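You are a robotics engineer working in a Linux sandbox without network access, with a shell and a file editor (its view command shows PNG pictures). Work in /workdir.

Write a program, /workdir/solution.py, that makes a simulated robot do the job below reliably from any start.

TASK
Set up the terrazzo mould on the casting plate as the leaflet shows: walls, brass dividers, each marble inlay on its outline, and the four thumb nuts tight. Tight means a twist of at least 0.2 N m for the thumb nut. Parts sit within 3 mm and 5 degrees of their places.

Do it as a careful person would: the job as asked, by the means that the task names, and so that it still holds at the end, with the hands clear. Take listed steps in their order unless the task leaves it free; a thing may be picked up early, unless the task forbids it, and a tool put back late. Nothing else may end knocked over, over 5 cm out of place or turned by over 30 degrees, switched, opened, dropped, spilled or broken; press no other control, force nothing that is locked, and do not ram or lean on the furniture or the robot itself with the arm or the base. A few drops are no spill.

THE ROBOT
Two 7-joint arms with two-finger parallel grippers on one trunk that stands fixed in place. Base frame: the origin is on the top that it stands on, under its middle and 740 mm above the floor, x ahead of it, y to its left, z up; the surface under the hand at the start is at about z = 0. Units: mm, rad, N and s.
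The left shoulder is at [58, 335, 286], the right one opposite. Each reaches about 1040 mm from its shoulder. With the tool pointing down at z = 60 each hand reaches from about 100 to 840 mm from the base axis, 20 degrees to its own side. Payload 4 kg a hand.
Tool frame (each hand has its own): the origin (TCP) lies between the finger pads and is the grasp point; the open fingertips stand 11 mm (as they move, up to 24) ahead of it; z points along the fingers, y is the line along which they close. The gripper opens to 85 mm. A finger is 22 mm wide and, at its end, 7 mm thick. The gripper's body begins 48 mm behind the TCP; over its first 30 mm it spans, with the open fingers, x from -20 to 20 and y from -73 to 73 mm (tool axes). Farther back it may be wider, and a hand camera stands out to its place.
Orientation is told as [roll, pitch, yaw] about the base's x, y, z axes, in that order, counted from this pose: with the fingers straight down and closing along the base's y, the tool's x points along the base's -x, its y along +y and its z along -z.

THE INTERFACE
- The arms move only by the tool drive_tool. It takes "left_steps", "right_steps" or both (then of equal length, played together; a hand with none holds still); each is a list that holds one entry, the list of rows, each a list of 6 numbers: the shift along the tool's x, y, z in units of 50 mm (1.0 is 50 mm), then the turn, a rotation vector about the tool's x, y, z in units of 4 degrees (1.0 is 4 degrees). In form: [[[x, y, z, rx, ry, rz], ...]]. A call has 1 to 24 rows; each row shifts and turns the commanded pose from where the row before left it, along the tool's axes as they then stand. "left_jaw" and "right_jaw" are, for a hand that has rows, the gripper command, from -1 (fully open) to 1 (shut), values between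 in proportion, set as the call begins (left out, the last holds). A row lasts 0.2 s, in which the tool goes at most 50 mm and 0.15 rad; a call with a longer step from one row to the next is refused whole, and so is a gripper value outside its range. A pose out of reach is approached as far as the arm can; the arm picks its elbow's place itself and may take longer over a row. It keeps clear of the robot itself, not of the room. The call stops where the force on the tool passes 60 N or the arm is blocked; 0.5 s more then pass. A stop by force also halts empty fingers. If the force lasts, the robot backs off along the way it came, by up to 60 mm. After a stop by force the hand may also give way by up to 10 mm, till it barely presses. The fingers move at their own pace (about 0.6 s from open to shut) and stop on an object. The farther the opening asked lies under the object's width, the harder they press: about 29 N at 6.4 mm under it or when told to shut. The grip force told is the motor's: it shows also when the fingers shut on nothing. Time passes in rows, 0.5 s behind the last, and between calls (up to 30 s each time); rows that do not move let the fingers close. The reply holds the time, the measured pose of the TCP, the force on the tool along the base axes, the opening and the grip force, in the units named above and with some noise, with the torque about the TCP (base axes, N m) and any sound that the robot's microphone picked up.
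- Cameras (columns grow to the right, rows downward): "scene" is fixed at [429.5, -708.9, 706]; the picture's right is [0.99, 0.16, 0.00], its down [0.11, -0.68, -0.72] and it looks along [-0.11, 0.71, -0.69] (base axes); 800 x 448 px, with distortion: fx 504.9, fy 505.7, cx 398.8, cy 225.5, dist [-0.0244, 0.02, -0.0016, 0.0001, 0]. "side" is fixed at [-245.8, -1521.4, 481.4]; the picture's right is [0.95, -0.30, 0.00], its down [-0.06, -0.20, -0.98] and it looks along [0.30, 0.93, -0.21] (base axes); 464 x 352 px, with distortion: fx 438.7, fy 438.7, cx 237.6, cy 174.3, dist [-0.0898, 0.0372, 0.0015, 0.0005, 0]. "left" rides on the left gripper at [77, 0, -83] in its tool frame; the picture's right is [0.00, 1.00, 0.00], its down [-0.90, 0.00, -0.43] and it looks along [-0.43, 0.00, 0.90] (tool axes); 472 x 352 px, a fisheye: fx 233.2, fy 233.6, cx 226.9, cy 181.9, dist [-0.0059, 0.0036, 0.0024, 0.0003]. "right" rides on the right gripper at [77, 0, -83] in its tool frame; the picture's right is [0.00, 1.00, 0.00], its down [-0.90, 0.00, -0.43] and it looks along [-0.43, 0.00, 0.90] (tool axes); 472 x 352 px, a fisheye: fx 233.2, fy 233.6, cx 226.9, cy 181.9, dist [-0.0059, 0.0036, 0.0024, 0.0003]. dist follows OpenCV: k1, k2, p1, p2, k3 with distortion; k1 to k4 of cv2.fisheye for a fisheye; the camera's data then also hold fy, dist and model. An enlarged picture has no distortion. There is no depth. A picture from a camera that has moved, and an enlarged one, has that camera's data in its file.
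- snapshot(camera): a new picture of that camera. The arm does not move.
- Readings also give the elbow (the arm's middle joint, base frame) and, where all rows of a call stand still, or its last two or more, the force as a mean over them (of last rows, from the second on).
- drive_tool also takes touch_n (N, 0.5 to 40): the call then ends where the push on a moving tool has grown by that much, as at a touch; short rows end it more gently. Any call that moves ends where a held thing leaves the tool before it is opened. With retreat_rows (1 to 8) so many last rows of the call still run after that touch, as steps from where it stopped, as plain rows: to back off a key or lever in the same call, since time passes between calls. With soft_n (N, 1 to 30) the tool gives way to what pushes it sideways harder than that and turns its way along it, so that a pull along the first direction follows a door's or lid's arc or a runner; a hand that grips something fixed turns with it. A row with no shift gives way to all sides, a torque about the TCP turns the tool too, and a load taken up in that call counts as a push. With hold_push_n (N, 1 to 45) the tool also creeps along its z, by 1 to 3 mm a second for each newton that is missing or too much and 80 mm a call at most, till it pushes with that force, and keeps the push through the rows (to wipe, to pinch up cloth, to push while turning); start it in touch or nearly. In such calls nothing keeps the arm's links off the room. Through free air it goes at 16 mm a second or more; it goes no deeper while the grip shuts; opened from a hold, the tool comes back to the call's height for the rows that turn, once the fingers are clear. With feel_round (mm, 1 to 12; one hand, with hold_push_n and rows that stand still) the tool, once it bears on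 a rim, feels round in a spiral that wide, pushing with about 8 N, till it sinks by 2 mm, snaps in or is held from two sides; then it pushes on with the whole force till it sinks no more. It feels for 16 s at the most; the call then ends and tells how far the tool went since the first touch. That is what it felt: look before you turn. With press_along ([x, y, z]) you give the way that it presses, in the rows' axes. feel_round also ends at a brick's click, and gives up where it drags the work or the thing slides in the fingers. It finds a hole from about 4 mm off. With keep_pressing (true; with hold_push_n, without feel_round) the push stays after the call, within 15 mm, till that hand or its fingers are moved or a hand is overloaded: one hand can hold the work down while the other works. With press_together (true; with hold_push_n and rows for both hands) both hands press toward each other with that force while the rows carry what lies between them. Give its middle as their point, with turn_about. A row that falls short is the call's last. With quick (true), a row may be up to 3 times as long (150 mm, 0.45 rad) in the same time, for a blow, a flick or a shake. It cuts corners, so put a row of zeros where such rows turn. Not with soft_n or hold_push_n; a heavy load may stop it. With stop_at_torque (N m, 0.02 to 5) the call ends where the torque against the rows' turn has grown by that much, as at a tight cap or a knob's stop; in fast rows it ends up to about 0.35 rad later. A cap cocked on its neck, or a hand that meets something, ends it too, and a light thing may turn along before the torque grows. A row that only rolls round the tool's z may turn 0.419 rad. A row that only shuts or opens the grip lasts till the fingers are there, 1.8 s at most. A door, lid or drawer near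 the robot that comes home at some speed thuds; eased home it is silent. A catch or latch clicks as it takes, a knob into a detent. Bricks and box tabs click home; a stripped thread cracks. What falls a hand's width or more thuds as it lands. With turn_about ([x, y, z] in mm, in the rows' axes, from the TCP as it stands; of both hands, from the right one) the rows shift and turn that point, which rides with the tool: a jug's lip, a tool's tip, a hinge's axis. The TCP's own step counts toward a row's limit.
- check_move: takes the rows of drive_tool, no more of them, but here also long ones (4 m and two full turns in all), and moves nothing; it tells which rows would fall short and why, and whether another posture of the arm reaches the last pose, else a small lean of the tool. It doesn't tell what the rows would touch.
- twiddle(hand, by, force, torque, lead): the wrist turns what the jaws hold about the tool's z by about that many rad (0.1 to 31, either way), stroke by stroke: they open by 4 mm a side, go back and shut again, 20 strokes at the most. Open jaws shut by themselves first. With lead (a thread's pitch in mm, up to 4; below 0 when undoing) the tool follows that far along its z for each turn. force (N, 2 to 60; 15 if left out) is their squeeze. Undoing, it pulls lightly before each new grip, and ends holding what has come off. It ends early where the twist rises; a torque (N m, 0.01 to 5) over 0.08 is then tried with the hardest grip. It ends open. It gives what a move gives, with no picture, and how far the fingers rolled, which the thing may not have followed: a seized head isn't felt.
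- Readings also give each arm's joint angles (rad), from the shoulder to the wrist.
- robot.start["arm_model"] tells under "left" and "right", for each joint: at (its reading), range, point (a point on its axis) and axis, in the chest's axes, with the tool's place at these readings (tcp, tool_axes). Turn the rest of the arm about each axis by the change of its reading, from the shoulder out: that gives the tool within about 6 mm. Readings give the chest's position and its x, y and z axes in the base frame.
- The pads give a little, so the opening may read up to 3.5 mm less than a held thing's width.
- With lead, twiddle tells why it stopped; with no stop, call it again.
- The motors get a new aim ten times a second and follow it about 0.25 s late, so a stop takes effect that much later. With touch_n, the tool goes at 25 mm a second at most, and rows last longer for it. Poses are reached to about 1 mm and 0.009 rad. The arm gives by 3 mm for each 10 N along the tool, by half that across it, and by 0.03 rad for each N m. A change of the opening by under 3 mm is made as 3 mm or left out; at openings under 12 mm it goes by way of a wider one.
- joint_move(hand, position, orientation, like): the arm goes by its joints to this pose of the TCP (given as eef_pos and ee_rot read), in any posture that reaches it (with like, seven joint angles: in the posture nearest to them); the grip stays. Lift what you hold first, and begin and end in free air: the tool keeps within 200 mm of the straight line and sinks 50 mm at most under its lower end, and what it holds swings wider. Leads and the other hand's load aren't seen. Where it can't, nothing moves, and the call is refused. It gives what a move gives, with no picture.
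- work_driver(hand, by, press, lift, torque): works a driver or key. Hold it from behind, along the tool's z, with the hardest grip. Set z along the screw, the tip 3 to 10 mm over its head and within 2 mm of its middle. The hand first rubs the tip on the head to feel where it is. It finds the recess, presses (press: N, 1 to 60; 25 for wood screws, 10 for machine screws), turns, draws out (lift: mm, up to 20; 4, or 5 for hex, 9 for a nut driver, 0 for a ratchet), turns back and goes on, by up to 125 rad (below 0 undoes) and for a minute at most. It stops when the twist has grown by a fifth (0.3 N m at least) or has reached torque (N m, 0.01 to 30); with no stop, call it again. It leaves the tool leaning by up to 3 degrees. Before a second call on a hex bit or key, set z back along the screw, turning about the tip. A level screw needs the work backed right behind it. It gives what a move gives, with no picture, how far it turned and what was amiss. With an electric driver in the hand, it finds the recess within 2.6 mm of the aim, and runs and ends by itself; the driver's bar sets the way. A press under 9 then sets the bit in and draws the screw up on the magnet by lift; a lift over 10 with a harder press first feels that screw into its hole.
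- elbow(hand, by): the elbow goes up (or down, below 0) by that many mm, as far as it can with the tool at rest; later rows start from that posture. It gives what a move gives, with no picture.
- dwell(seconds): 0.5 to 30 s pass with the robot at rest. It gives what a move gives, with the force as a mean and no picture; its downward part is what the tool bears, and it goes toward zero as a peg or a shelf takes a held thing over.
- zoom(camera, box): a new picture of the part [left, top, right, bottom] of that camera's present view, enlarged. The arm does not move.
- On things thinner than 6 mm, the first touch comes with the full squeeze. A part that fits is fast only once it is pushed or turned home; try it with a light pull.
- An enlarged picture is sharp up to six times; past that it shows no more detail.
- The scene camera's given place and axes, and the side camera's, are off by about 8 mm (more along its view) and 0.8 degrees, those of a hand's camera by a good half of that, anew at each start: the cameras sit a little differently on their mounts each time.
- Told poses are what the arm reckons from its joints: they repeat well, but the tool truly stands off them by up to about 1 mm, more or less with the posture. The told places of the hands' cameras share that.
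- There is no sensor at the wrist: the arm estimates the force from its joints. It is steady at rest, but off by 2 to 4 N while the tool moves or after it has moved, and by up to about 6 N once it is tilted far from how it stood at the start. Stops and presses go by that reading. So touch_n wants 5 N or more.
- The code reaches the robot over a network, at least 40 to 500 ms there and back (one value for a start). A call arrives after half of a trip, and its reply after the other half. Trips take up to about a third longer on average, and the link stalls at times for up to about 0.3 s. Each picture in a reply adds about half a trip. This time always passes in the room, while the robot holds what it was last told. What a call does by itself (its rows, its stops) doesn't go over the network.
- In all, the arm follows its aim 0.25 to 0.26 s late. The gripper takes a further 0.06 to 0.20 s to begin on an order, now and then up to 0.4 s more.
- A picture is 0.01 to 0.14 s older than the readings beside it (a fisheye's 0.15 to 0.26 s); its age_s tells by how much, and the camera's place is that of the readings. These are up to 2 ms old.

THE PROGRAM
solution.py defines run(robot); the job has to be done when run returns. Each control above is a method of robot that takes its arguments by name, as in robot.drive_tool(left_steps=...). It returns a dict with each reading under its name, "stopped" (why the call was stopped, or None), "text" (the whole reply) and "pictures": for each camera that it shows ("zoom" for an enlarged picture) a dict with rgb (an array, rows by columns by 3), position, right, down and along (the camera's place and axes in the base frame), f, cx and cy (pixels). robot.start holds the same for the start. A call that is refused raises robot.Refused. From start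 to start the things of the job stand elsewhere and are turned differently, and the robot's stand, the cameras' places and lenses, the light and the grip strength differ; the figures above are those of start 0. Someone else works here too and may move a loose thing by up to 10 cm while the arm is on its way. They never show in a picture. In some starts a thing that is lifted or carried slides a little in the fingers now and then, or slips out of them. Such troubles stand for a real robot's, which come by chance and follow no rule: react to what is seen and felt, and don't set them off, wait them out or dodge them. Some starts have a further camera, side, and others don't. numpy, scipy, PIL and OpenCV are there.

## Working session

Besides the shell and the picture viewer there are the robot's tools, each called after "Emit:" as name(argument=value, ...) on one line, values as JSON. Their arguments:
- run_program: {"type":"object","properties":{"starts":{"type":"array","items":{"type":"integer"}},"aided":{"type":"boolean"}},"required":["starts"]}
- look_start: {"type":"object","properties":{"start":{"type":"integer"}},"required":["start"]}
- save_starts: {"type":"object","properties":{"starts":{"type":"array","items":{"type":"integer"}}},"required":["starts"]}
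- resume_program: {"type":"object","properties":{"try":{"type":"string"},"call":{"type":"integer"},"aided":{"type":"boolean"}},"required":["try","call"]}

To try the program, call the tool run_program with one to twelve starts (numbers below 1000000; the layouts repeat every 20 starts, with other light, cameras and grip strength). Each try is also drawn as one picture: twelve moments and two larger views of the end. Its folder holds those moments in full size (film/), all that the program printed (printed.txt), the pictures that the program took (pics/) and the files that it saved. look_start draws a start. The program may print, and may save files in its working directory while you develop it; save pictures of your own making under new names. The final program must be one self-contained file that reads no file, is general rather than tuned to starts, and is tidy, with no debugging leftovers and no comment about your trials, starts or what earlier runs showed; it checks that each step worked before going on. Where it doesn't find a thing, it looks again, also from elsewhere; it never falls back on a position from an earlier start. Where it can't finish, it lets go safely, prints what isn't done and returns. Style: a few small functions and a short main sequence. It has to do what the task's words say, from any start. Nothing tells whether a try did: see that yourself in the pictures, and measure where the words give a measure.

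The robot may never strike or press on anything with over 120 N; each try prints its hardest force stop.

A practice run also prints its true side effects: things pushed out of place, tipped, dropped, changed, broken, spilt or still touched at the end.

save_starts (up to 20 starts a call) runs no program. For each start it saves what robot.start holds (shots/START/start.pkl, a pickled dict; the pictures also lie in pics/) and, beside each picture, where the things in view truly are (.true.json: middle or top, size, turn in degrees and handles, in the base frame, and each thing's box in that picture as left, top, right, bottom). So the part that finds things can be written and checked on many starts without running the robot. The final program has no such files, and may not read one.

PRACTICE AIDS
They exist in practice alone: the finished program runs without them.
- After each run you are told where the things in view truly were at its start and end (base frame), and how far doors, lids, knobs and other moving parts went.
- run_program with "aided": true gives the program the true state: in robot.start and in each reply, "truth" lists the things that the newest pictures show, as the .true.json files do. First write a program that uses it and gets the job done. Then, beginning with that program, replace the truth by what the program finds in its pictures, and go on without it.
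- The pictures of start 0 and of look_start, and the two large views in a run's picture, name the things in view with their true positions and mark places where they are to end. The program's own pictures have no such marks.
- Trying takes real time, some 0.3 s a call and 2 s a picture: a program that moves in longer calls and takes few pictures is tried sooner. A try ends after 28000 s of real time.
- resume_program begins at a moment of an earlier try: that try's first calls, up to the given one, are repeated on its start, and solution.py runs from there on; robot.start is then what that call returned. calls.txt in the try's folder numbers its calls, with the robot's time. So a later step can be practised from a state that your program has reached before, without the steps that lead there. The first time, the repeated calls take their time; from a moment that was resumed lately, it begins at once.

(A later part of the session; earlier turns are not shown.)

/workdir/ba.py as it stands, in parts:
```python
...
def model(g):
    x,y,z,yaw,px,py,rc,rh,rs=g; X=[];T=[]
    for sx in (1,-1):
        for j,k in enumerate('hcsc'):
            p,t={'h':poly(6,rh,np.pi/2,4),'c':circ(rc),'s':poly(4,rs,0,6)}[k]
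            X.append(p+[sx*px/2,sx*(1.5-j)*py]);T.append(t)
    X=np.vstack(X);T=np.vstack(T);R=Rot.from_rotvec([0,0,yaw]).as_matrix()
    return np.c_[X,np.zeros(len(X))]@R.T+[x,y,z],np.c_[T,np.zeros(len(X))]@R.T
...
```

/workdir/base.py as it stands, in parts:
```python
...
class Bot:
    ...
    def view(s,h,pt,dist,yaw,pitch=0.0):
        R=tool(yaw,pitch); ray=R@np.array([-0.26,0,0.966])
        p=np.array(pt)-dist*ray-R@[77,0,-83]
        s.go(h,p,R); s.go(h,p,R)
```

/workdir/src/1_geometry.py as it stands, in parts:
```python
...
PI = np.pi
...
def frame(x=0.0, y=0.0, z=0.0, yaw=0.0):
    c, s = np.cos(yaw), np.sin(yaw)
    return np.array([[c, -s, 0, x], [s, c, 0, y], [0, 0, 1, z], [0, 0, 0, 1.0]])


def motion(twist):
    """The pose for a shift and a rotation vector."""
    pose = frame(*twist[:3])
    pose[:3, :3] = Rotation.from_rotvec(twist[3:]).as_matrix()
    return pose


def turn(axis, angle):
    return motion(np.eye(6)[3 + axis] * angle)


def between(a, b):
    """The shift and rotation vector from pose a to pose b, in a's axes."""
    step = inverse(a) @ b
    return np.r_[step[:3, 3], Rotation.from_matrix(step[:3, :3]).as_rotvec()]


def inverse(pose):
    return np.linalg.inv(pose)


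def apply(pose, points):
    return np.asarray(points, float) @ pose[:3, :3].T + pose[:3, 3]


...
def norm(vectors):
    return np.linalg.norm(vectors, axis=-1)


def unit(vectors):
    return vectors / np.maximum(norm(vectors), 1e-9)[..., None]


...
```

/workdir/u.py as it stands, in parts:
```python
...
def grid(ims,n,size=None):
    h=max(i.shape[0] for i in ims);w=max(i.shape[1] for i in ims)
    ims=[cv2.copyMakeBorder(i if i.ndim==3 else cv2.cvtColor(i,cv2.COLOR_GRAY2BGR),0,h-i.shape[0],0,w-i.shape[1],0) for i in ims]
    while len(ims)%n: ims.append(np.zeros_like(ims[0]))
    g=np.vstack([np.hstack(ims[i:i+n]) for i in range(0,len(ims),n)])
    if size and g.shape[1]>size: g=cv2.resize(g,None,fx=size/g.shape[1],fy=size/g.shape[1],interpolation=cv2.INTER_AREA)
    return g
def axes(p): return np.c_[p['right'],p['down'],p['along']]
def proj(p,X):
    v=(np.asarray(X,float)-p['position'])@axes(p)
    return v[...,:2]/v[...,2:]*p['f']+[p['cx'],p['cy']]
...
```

View /workdir/v/a.png

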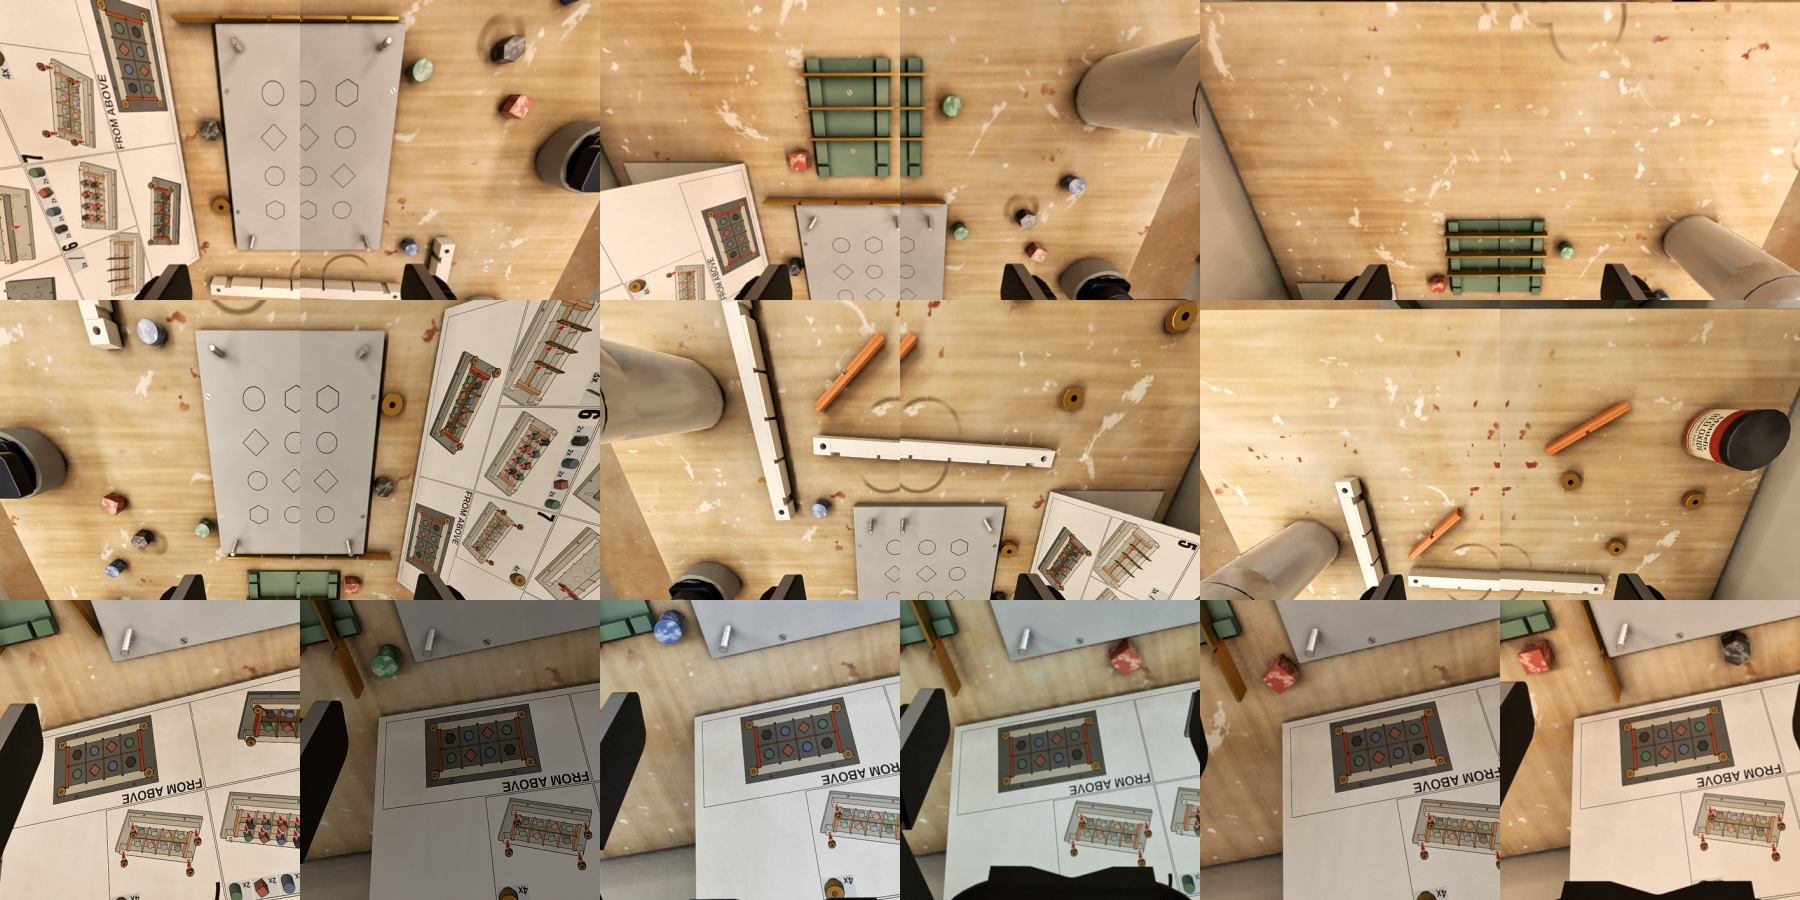

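```bash
cd /workdir; cat > src/2_things.py <<'E'


# ---------------------------------------------------------------- solids

@dataclass
class Solid:
    """A box with its middle at pose; its upright edges are rounded with radius `corner`."""
    pose: np.ndarray
    half: np.ndarray
    corner: float = 0.0

    def moved(self, pose):
        return Solid(pose @ self.pose, self.half, self.corner)

    def distance(self, points):
        out = np.abs(apply(inverse(self.pose), points)) - self.half
        flat = out[..., :2] + self.corner
        side = norm(np.maximum(flat, 0)) + np.minimum(flat.max(-1), 0) - self.corner
        both = np.stack([side, out[..., 2]], -1)
        return norm(np.maximum(both, 0)) + np.minimum(both.max(-1), 0)

    def hides(self, points, eye):
        start = apply(inverse(self.pose), eye)
        ray = apply(inverse(self.pose), points) - start + 1e-9
        a, b = (-self.half - start) / ray, (self.half - start) / ray
        enter, leave = np.minimum(a, b).max(-1), np.maximum(a, b).min(-1)
        return (enter < leave) & (enter > 0) & (enter < 1 - 1.5 / norm(ray))

    def skin(self, spacing):
        """Points all over the surface."""
        points = grid(*[np.linspace(-h, h, int(2 * h / spacing) + 2) for h in self.half])
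        points = points[(np.abs(points) > self.half - 1e-6).any(1)]
        core = np.clip(points[:, :2], self.corner - self.half[:2], self.half[:2] - self.corner)
        bulge = points[:, :2] - core
        points[:, :2] = core + unit(bulge) * np.minimum(norm(bulge), self.corner)[:, None]
        return apply(self.pose, points)


def box(xs, ys, zs, corner=0.0):
    ends = np.array([xs, ys, zs], float)
    return Solid(frame(*ends.mean(1)), np.abs(ends[:, 1] - ends[:, 0]) / 2, corner)


def post(radius, bottom, top, x=0.0, y=0.0):
    return box((x - radius, x + radius), (y - radius, y + radius), (bottom, top), radius)


def clearance(points, solids):
    """The least distance from any of the points to any of the solids, up to 60."""
    points = points.reshape(-1, 3)
    least = 60.0
    for solid in solids:
        near = points[norm(points - solid.pose[:3, 3]) < norm(solid.half) + least]
        least = solid.distance(near).min(initial=least)
    return least


def tip_reach(gap):
    """How far the fingertips stand ahead of the TCP at this opening."""
    return 11 + 0.93 * (np.sqrt(57.1 ** 2 - (gap / 2 - 4.9) ** 2) - 43)


def hand_solids(gap):
    """The fingers (first six), the gripper's body and its cameras, in the tool frame."""
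    tip, solids = tip_reach(gap), []
    for side in (1, -1):
        for width, inner, outer, zs in ((11, 0, 7, (tip - 41, tip)), (8, 7, 13, (tip - 41, tip - 7)),
                                        (20, 0, 31, (-45, tip - 41))):
            solids.append(box((-width, width), side * (gap / 2 + np.array([inner, outer])), zs))
    return solids + [box((-20, 20), (-73, 73), (-92, -45)), box((-52, 38), (-42, 42), (-120, -80), 25),
                     box((58, 98), (-18, 18), (-118, -78)), box((35, 78), (-46, 46), (-170, -130)),
                     post(44, -310, -120)]


# ---------------------------------------------------------------- what the things look like

def ngon(sides, radius, x=0.0, y=0.0):
    angles = np.arange(sides) * 2 * PI / sides
    return np.c_[x + radius * np.cos(angles), y + radius * np.sin(angles)]


def oblong(length, width, slots=(), depth=0.0):
    """An outline, anticlockwise, with slots (middle, width) cut into its +y side."""
    x, y = length / 2, width / 2
    corners = [(-x, y), (-x, -y), (x, -y), (x, y)]
    for middle, wide in sorted(slots, reverse=True):
        a, b = middle + wide / 2, middle - wide / 2
        corners += [(a, y), (a, y - depth), (b, y - depth), (b, y)]
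    return np.array(corners, float)


def edge(a, b, faces=((0, 0, 1), (0, 0, 1)), style=0, spacing=2.5):
    """Samples along an edge, a row each: point, direction, the two faces' normals and the style.

    Style 0 is a step in colour, 1 a printed line, 2 an edge that shows only in silhouette.
    """
    a, b = np.array(a, float), np.array(b, float)
    count = max(1, int(norm(b - a) / spacing))
    shares = (np.arange(count) + 1.0) / (count + 1)
    return np.array([np.r_[a + (b - a) * t, unit(b - a), faces[0], faces[1], style] for t in shares])


def sides_of(outline):
    for a, b in zip(outline, np.roll(outline, -1, 0)):
        yield a, b, np.r_[unit(b - a)[::-1] * [1, -1], 0]


def marks(outline, z, style=0, up=1):
    faces = [(0, 0, up)] * 2
    return np.vstack([edge([*a, z], [*b, z], faces, style) for a, b, _ in sides_of(outline)])


def prism(outline, bottom, top, spacing=2.5):
    sides, rows = list(sides_of(outline)), []
    for (a, b, out), (_, _, before) in zip(sides, sides[-1:] + sides):
        fine = spacing if norm(b - a) > 15 or len(outline) > 28 else 1.2
        rows += [edge([*a, top], [*b, top], [out, (0, 0, 1)], 0, fine),
                 edge([*a, bottom], [*b, bottom], [out, (0, 0, -1)], 0, 2 * fine),
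                 edge([*a, bottom], [*a, top], [out, before], 2, 3)]
    return np.vstack(rows)


def notches(places, half_width, ys, z, up=1):
    return np.vstack([edge((x + side * half_width, ys[0], z), (x + side * half_width, ys[1], z), [(0, 0, up)] * 2, 0, 0.7)
                      for x in places for side in (1, -1)])


@dataclass(eq=False)
class Kind:
    name: str
    colour: str
    outline: np.ndarray          # of the top face
    height: float
    symmetry: int                # turns about z that leave it alike; 0 for a round thing
    count: int
    edges: np.ndarray = None
    solids: list = None

    def __post_init__(self):
        self.half = np.r_[self.outline.max(0), self.height / 2]
        if self.edges is None:
            self.edges = prism(self.outline, 0, self.height)
        if self.solids is None:
            corner = {0: self.half[0], 6: 11}.get(self.symmetry, 0)
            self.solids = [Solid(frame(z=self.height / 2), self.half, corner)]


def side_wall():
    outline = oblong(306, 24, [(x, 6) for x in (-58, 0, 58)] + [(-121, 13.4), (121, 13.4)], 5)
    holes = [marks(ngon(20, 4.5, x), z, up=up) for x in (-139, 139) for z, up in ((28, 1), (0, -1))]
    lips = [notches((-58, 0, 58), 1.9, (7, 12), 25.5), notches((-121, 121), 5.5, (7, 12), 25.5)]
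    return Kind("side wall", "white", outline, 28, 1, 2, np.vstack([prism(outline, 0, 28, 4), *holes, *lips]))


def end_wall():
    outline = oblong(123, 10, [(0, 6)], 4)
    return Kind("end wall", "orange", outline, 28, 1, 2, np.vstack([prism(outline, 0, 28), notches([0], 1.9, (1, 5), 25.5)]))


def divider(name, length, count, top_notches=()):
    ends = notches([0], length / 2 - 1, (-1.5, 1.5), 24)
    cuts = [notches(top_notches, half, (-1.5, 1.5), z) for half, z in ((3, 24), (1.9, 21.5)) if top_notches]
    outline = oblong(length, 3)
    return Kind(name, "brass", outline, 24, 2, count, np.vstack([prism(outline, 0, 23.9), ends, *cuts]))


def nut():
    head = ngon(32, 14)
    edges = np.vstack([prism(head, 8, 19.7), marks(ngon(24, 4.3), 20)])
    return Kind("thumb nut", "brass", head, 20, 0, 4, edges)


def plate():
    shapes = {"hexagon": ngon(6, 17.05), "round": ngon(32, 14.95), "square": ngon(4, 18.9)}
    lines = [marks(shapes[kind.name.split()[-2]] + pose[:2, 3], 0, style=1) for kind, pose in INLAY_PLACES]
    tips = [marks(ngon(16, 3.1, x, y), STUD) for x, y in STUDS]
    outline = oblong(326, 196)
    solids = [box((-163, 163), (-98, 98), (-PLATE_TOP, 0))] + [post(4, 0, STUD, x, y) for x, y in STUDS]
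    return Kind("plate", "white", outline, 0, 2, 1, np.vstack(lines + tips + [marks(outline - np.sign(outline) / 2, 0)[::2]]), solids)


def leaflet():
    """A sheet on a stand; its frame lies under the middle of the foot edge, with y to the back."""
    lean = frame(z=2) @ turn(0, np.radians(60))
    corners = apply(lean, [(-212, 304, 0), (-212, 0, 0), (212, 0, 0), (212, 304, 0)])
    edges = np.vstack([edge(a, b, [lean[:3, 2]] * 2, spacing=6) for a, b in zip(corners, corners[1:])])
    solids = [box((-214, 214), (0, 306), (-6, 0)).moved(lean), box((-214, 214), (40, 200), (0, 65)),
              box((-214, 214), (90, 200), (0, 150)), box((-2000, 2000), (205, 400), (0, 2000))]
    return Kind("leaflet", "white", oblong(424, 4), 2, 1, 1, edges, solids)


PLATE_TOP, STUD = 16.0, 41.0
STUDS = [(x, y) for y in (70, -70) for x in (139, -139)]
SIDE_WALL, END_WALL, NUT = side_wall(), end_wall(), nut()
LONG_DIVIDER, SHORT_DIVIDER = divider("long divider", 238, 1, (-58, 0, 58)), divider("short divider", 123, 3)
BLACK = Kind("black hexagon inlay", "black", ngon(6, 15), 24, 6, 2)
BLUE = Kind("blue round inlay", "blue", ngon(32, 13), 24, 0, 2)
RED = Kind("red square inlay", "red", oblong(24, 24), 24, 4, 2)
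GREEN = Kind("green round inlay", "green", ngon(32, 13), 24, 0, 2)
INLAYS = [BLACK, BLUE, RED, GREEN]

# The leaflet's plan in the plate's frame: x runs to the reader's right, y away from the reader.
HALF_TURNS = (frame(), frame(yaw=PI))
INLAY_PLACES = [(kind, half @ frame(x, 29, 0, PI / 4 * (kind is RED)))
                for kind, x in zip(INLAYS, (-87, -29, 29, 87)) for half in HALF_TURNS]
STEPS = [[(SIDE_WALL, half @ frame(y=-70)) for half in HALF_TURNS],
         [(END_WALL, half @ frame(x=121, yaw=PI / 2)) for half in HALF_TURNS],
         [(LONG_DIVIDER, frame())],
         [(SHORT_DIVIDER, frame(x=x, yaw=PI / 2)) for x in (-58, 0, 58)],
         INLAY_PLACES,
         [(NUT, frame(x, y, 28)) for x, y in STUDS]]
PARTS = [SIDE_WALL, END_WALL, LONG_DIVIDER, SHORT_DIVIDER, *INLAYS, NUT]

PLATE, LEAFLET = plate(), leaflet()
JAR = Kind("jar", "black", ngon(32, 37), 95, 0, 1)
RACK = Kind("rack", "green", oblong(164, 120), 6, 2, 1,
            solids=[box((-82, 82), (-60, 60), (0, 6))] + [box((-82, 82), (y - 8, y + 8), (0, 18)) for y in (-50, 50)])
TABLE = box((-2000, 2000), (-2000, 2000), (-100, 0))
TRUNK = [post(49, 0, 60), box((-130, 62), (-32, 32), (0, 120)), box((-200, 20), (-22, 22), (0, 700))]


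@dataclass(eq=False)
class Thing:
    kind: Kind
    pose: np.ndarray
    score: float = 1.0

    @property
    def solids(self):
        return [solid.moved(self.pose) for solid in self.kind.solids]
E
cat > src/3_vision.py <<'E'


# ---------------------------------------------------------------- pictures and fitting

@dataclass
class Camera:
    """What is learnt about a hand's camera: its offset from the told place, and its colour cast."""
    offset: np.ndarray = field(default_factory=frame)
    balance: np.ndarray = field(default_factory=lambda: np.ones(3))


def told_pose(picture):
    pose = np.eye(4)
    pose[:3] = np.c_[picture["right"], picture["down"], picture["along"], picture["position"]]
    return pose


class View:
    """An enlarged picture, with the solids of the hand that stand in its way."""

    def __init__(self, picture, camera, hand):
        self.camera, self.hand, self.told = camera, hand, told_pose(picture)
        self.focal, self.centre = picture["f"], np.array([picture["cx"], picture["cy"]])
        rgb = picture["rgb"].astype(np.float32)
        self.rgb = cv2.GaussianBlur(rgb * (170 / np.percentile(rgb.mean(2), 70)), (0, 0), 0.9)
        self.size = np.array(rgb.shape[1::-1])
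        self.maps = None

    @property
    def pose(self):
        return self.told @ self.camera.offset

    def pixels(self, points):
        local = apply(inverse(self.pose), points)
        return local[..., :2] / np.maximum(local[..., 2:], 1.0) * self.focal + self.centre

    def sees(self, points, solids=()):
        pixels = self.pixels(points)
        seen = ((pixels > 3) & (pixels < self.size - 4)).all(-1)
        for solid in [*self.hand, *solids]:
            seen[seen] = ~solid.hides(points[seen], self.pose[:3, 3])
        return seen

    def sample(self, pixels, image=None):
        pixels = pixels.astype(np.float32)
        return cv2.remap(self.rgb if image is None else image, pixels[..., 0], pixels[..., 1], cv2.INTER_CUBIC,
                         borderMode=cv2.BORDER_REPLICATE)

    def edge_maps(self):
        """How much each pixel looks like a step, in eight directions, and like a dark line."""
        if self.maps is None:
            gy, gx = np.gradient(self.rgb, axis=(0, 1))
            steps = np.array([norm(gx * np.cos(a) + gy * np.sin(a)) for a in np.arange(8) * PI / 8], np.float32)
            steps = np.maximum(steps - 0.7 * np.roll(steps, 4, 0), 0)
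            line = cv2.morphologyEx(self.rgb.mean(2), cv2.MORPH_BLACKHAT, np.ones((9, 9), np.uint8))
            self.maps = np.array([cv2.GaussianBlur(m / (m + 12), (0, 0), 1.0) for m in [*steps, line]])
        return self.maps


class Trace:
    """A model's edges as they should lie in one view, and how they move with the model."""

    def __init__(self, view, edges, pose, solids):
        eye = apply(inverse(pose), view.pose[:3, 3])
        ray = unit(eye - edges[:, :3])
        first, second = (ray * edges[:, 6:9]).sum(1), (ray * edges[:, 9:12]).sum(1)
        facing = np.where(edges[:, 12] == 2, first * second < 0, np.maximum(first, second) > 0.12)
        edges = edges[facing & (norm(np.cross(ray, edges[:, 3:6])) > 0.2)]
        edges = edges[view.sees(apply(pose, edges[:, :3]), solids)]
        self.view, self.points, self.line = view, edges[:, :3], edges[:, 12] == 1
        self.pixels = self.project(pose)
        self.normal = unit(view.pixels(apply(pose, self.points + edges[:, 3:6] * 0.1)) - self.pixels)[:, ::-1] * [1, -1]
        self.flow = np.stack([(self.project(pose @ motion(d * 1e-4)) - self.pixels) * 1e4 for d in np.eye(6)], -1)

    def project(self, pose):
        return self.view.pixels(apply(pose, self.points))

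    def rate(self, twists, stride):
        """The edge strength under the model for each of many trial motions."""
        maps, pick = self.view.edge_maps(), slice(None, None, stride)
        direction = np.round(np.arctan2(self.normal[pick, 1], self.normal[pick, 0]) * 8 / PI).astype(int) % 8
        layer = np.where(self.line[pick], 8, direction)[:, None]
        u, v = [np.clip(self.pixels[pick, k, None] + self.flow[pick, k] @ twists.T + 0.5, 0, self.view.size[k] - 1).astype(np.int32)
                for k in (0, 1)]
        return maps[layer, v, u].sum(0)

    def peaks(self):
        """Across each sample: where the picture has edges (in pixels) and how clear they are."""
        offsets = np.arange(-6, 6.1, 0.5)
        across = self.pixels[:, None] + offsets[:, None] * self.normal[:, None]
        along = self.normal[:, None, ::-1] * [1, -1]
        colours = np.mean([self.view.sample(across + k * along) for k in (-1, 0, 1)], 0)
        grey = colours.mean(2)
        step = norm(colours[:, 2:] - colours[:, :-2])[:, 2:-2]
        dark = np.minimum(grey[:, 6:], grey[:, :-6]).clip(None, 255) * 0 + grey[:, 6:] + grey[:, :-6] - 2 * grey[:, 3:-3]
        response = np.where(self.line[:, None], dark, step)
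        a, b, c = response[:, :-2], response[:, 1:-1], response[:, 2:]
        is_peak = (b > a) & (b >= c) & (b > 0)
        where = offsets[4:-4] + 0.25 * (a - c) / np.where(is_peak, a - 2 * b + c, np.inf)
        return where, np.where(is_peak, b ** 2 / (b ** 2 + 7.0 ** 2), 0)


def traces_of(views, edges, pose, solids):
    traces = [Trace(view, edges, pose, solids) for view in views]
    return [trace for trace in traces if len(trace.points) >= 6]


def search(traces, slack):
    """The best of a grid of motions, each within its slack."""
    speed = np.percentile(norm(np.vstack([t.flow for t in traces]).transpose(0, 2, 1)), 80, axis=0)
    pitch = 2.0
    while np.prod(2 * (slack * speed // pitch) + 1) > 25000:
        pitch *= 1.1
    twists = grid(*[np.arange(-n, n + 1) * pitch / s for n, s in zip(slack * speed // pitch, speed)])
    stride = sum(len(t.points) for t in traces) // 250 + 1
    rating = sum(trace.rate(twists, stride) for trace in traces)
    return twists[np.argmax(rating * (1 - 0.02 * ((twists / (slack + 1e-9)) ** 2).sum(1)))]


def refine(traces, slack, strayed, widths):
    """The motion that draws the model onto the nearest edges, and each sample's support."""
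    slope = np.vstack([(t.flow * t.normal[..., None]).sum(1) for t in traces])
    where, clear = [np.vstack(part) for part in zip(*[t.peaks() for t in traces])]
    prior, twist = 12 / (slack + 1e-7) ** 2, np.zeros(6)
    for width in widths:
        match = clear * np.exp(-0.5 * ((where - (slope @ twist)[:, None]) / width) ** 2)
        share = match / (match.sum(1, keepdims=True) + 0.3)
        twist = np.linalg.solve(slope.T @ (slope * share.sum(1)[:, None]) + np.diag(prior * 0.1),
                                slope.T @ (share * where).sum(1) - prior * 0.1 * strayed)
    return twist, (clear * (np.abs(where - (slope @ twist)[:, None]) < 1.2)).max(1)


def fit(views, kind, guess, slack, solids=()):
    """The thing of this kind near the guess; slack bounds its shift and turn in its own axes.

    Its score is the share of its visible edges that the pictures bear out.
    """
    slack = np.array(slack, float) * [1, 1, 1, 1, 1, kind.symmetry > 0]
    traces = traces_of(views, kind.edges, guess, solids)
    if not traces:
        return Thing(kind, guess, 0.0)
    pose, support = guess @ motion(search(traces, slack)), [0.0]
    for widths in ((2, 1.7, 1.4, 1.2), (1.2, 1, 0.8, 0.8)):
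        traces = traces_of(views, kind.edges, pose, solids)
        if traces:
            twist, support = refine(traces, slack, between(guess, pose), widths)
            pose = pose @ motion(twist)
    return Thing(kind, pose, np.sum(support) / (len(support) + 4))
E
cat > off.py <<'E'
import glob,pickle,time,json,sys
exec(''.join(open(f).read() for f in sorted(glob.glob('/workdir/src/[1-7]_*.py'))))
from u import grid as mosaic
np.set_printoptions(precision=3,suppress=True,linewidth=170)
def draw(view,things,solids=(),scale=1):
    im=np.clip(view.rgb,0,255).astype(np.uint8)[...,::-1].copy()
    if scale!=1: im=cv2.resize(im,None,fx=scale,fy=scale,interpolation=cv2.INTER_CUBIC)
    for t in things:
        tr=Trace(view,t.kind.edges,t.pose,solids)
        if len(tr.points)==0: continue
        w,c=tr.peaks(); s=(c*(abs(w)<1.2)).max(1)
        for p,k in zip((tr.pixels+.5)*scale-.5,s): cv2.circle(im,tuple(np.round(p).astype(int)),0 if scale<1.5 else 1,(0,255,0) if k>.5 else (255,0,255),-1)
    return im
def views_of(pics,cams): return [View(p,cams[p['hand']],[s.moved(p['tcp']) for s in hand_solids(85)]) for p in pics]
def pp(T): return np.r_[T[:3,3],np.degrees(Rotation.from_matrix(T[:3,:3]).as_euler('xyz'))]
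E
cat > t1.py <<'E'
from off import *
D=[pickle.load(open(f,'rb')) for f in sorted(glob.glob('runs/009_*/D.pkl'))]
ims=[]
for d in D[:3]:
    cams={'left':Camera(),'right':Camera()}
    V=views_of(d['cal'],cams); g=frame(*d['plate'],-PI/2)
    for v in V[::2]:
        t0=time.time(); t=fit([v],PLATE,g,[14,14,14,0.02,0.02,0.04]); print(pp(t.pose),round(t.score,2),round(time.time()-t0,2))
    ims.append(draw(V[4],[fit([V[4]],PLATE,g,[14,14,14,0.02,0.02,0.04])]))
cv2.imwrite('v/a.png',mosaic(ims,3))
E
python3 t1.py
```

```text
[387.355   2.766  19.762  -1.759   0.633 -90.284] 0.89 0.29
[383.6    -1.776  19.972   1.981  -0.468 -90.267] 0.88 0.15
[382.868   0.287  20.26   -0.268  -0.332 -90.257] 0.86 0.13
[388.8     3.051  15.525   0.597   0.596 -89.915] 0.94 0.12
[378.066  -1.643  14.862  -1.024  -0.345 -89.922] 0.88 0.11
[378.612   3.321  15.79   -0.379  -0.37  -89.947] 0.86 0.16
[ 384.352 -200.846   10.348    0.705    0.983  -89.835] 0.81 0.1
[ 386.928 -196.9     10.31    -0.301   -1.08   -89.798] 0.76 0.11
[ 388.142 -198.137    7.697    0.518   -0.09   -89.939] 0.88 0.12
[ 389.56  -197.922   18.227    0.808    0.419  -90.263] 0.94 0.12
[ 380.082 -202.341   17.431   -1.136   -0.223  -90.183] 0.89 0.11
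[ 380.552 -198.011   18.916    0.027   -0.457  -90.264] 0.9 0.13
[ 379.905 -198.646   14.828    0.53     0.112  -90.354] 0.9 0.12
[ 380.816 -197.785   15.668    0.497    0.102  -90.343] 0.87 0.11
[ 385.185 -194.728   19.626   -0.488   -0.256  -90.421] 0.87 0.1
[ 385.229 -200.835   14.754    0.479   -0.391  -89.799] 0.92 0.12
[ 384.006 -201.311   14.521   -0.841    0.57   -89.671] 0.89 0.12
[ 383.486 -201.238   15.746    0.75    -0.187  -89.798] 0.89 0.13
```

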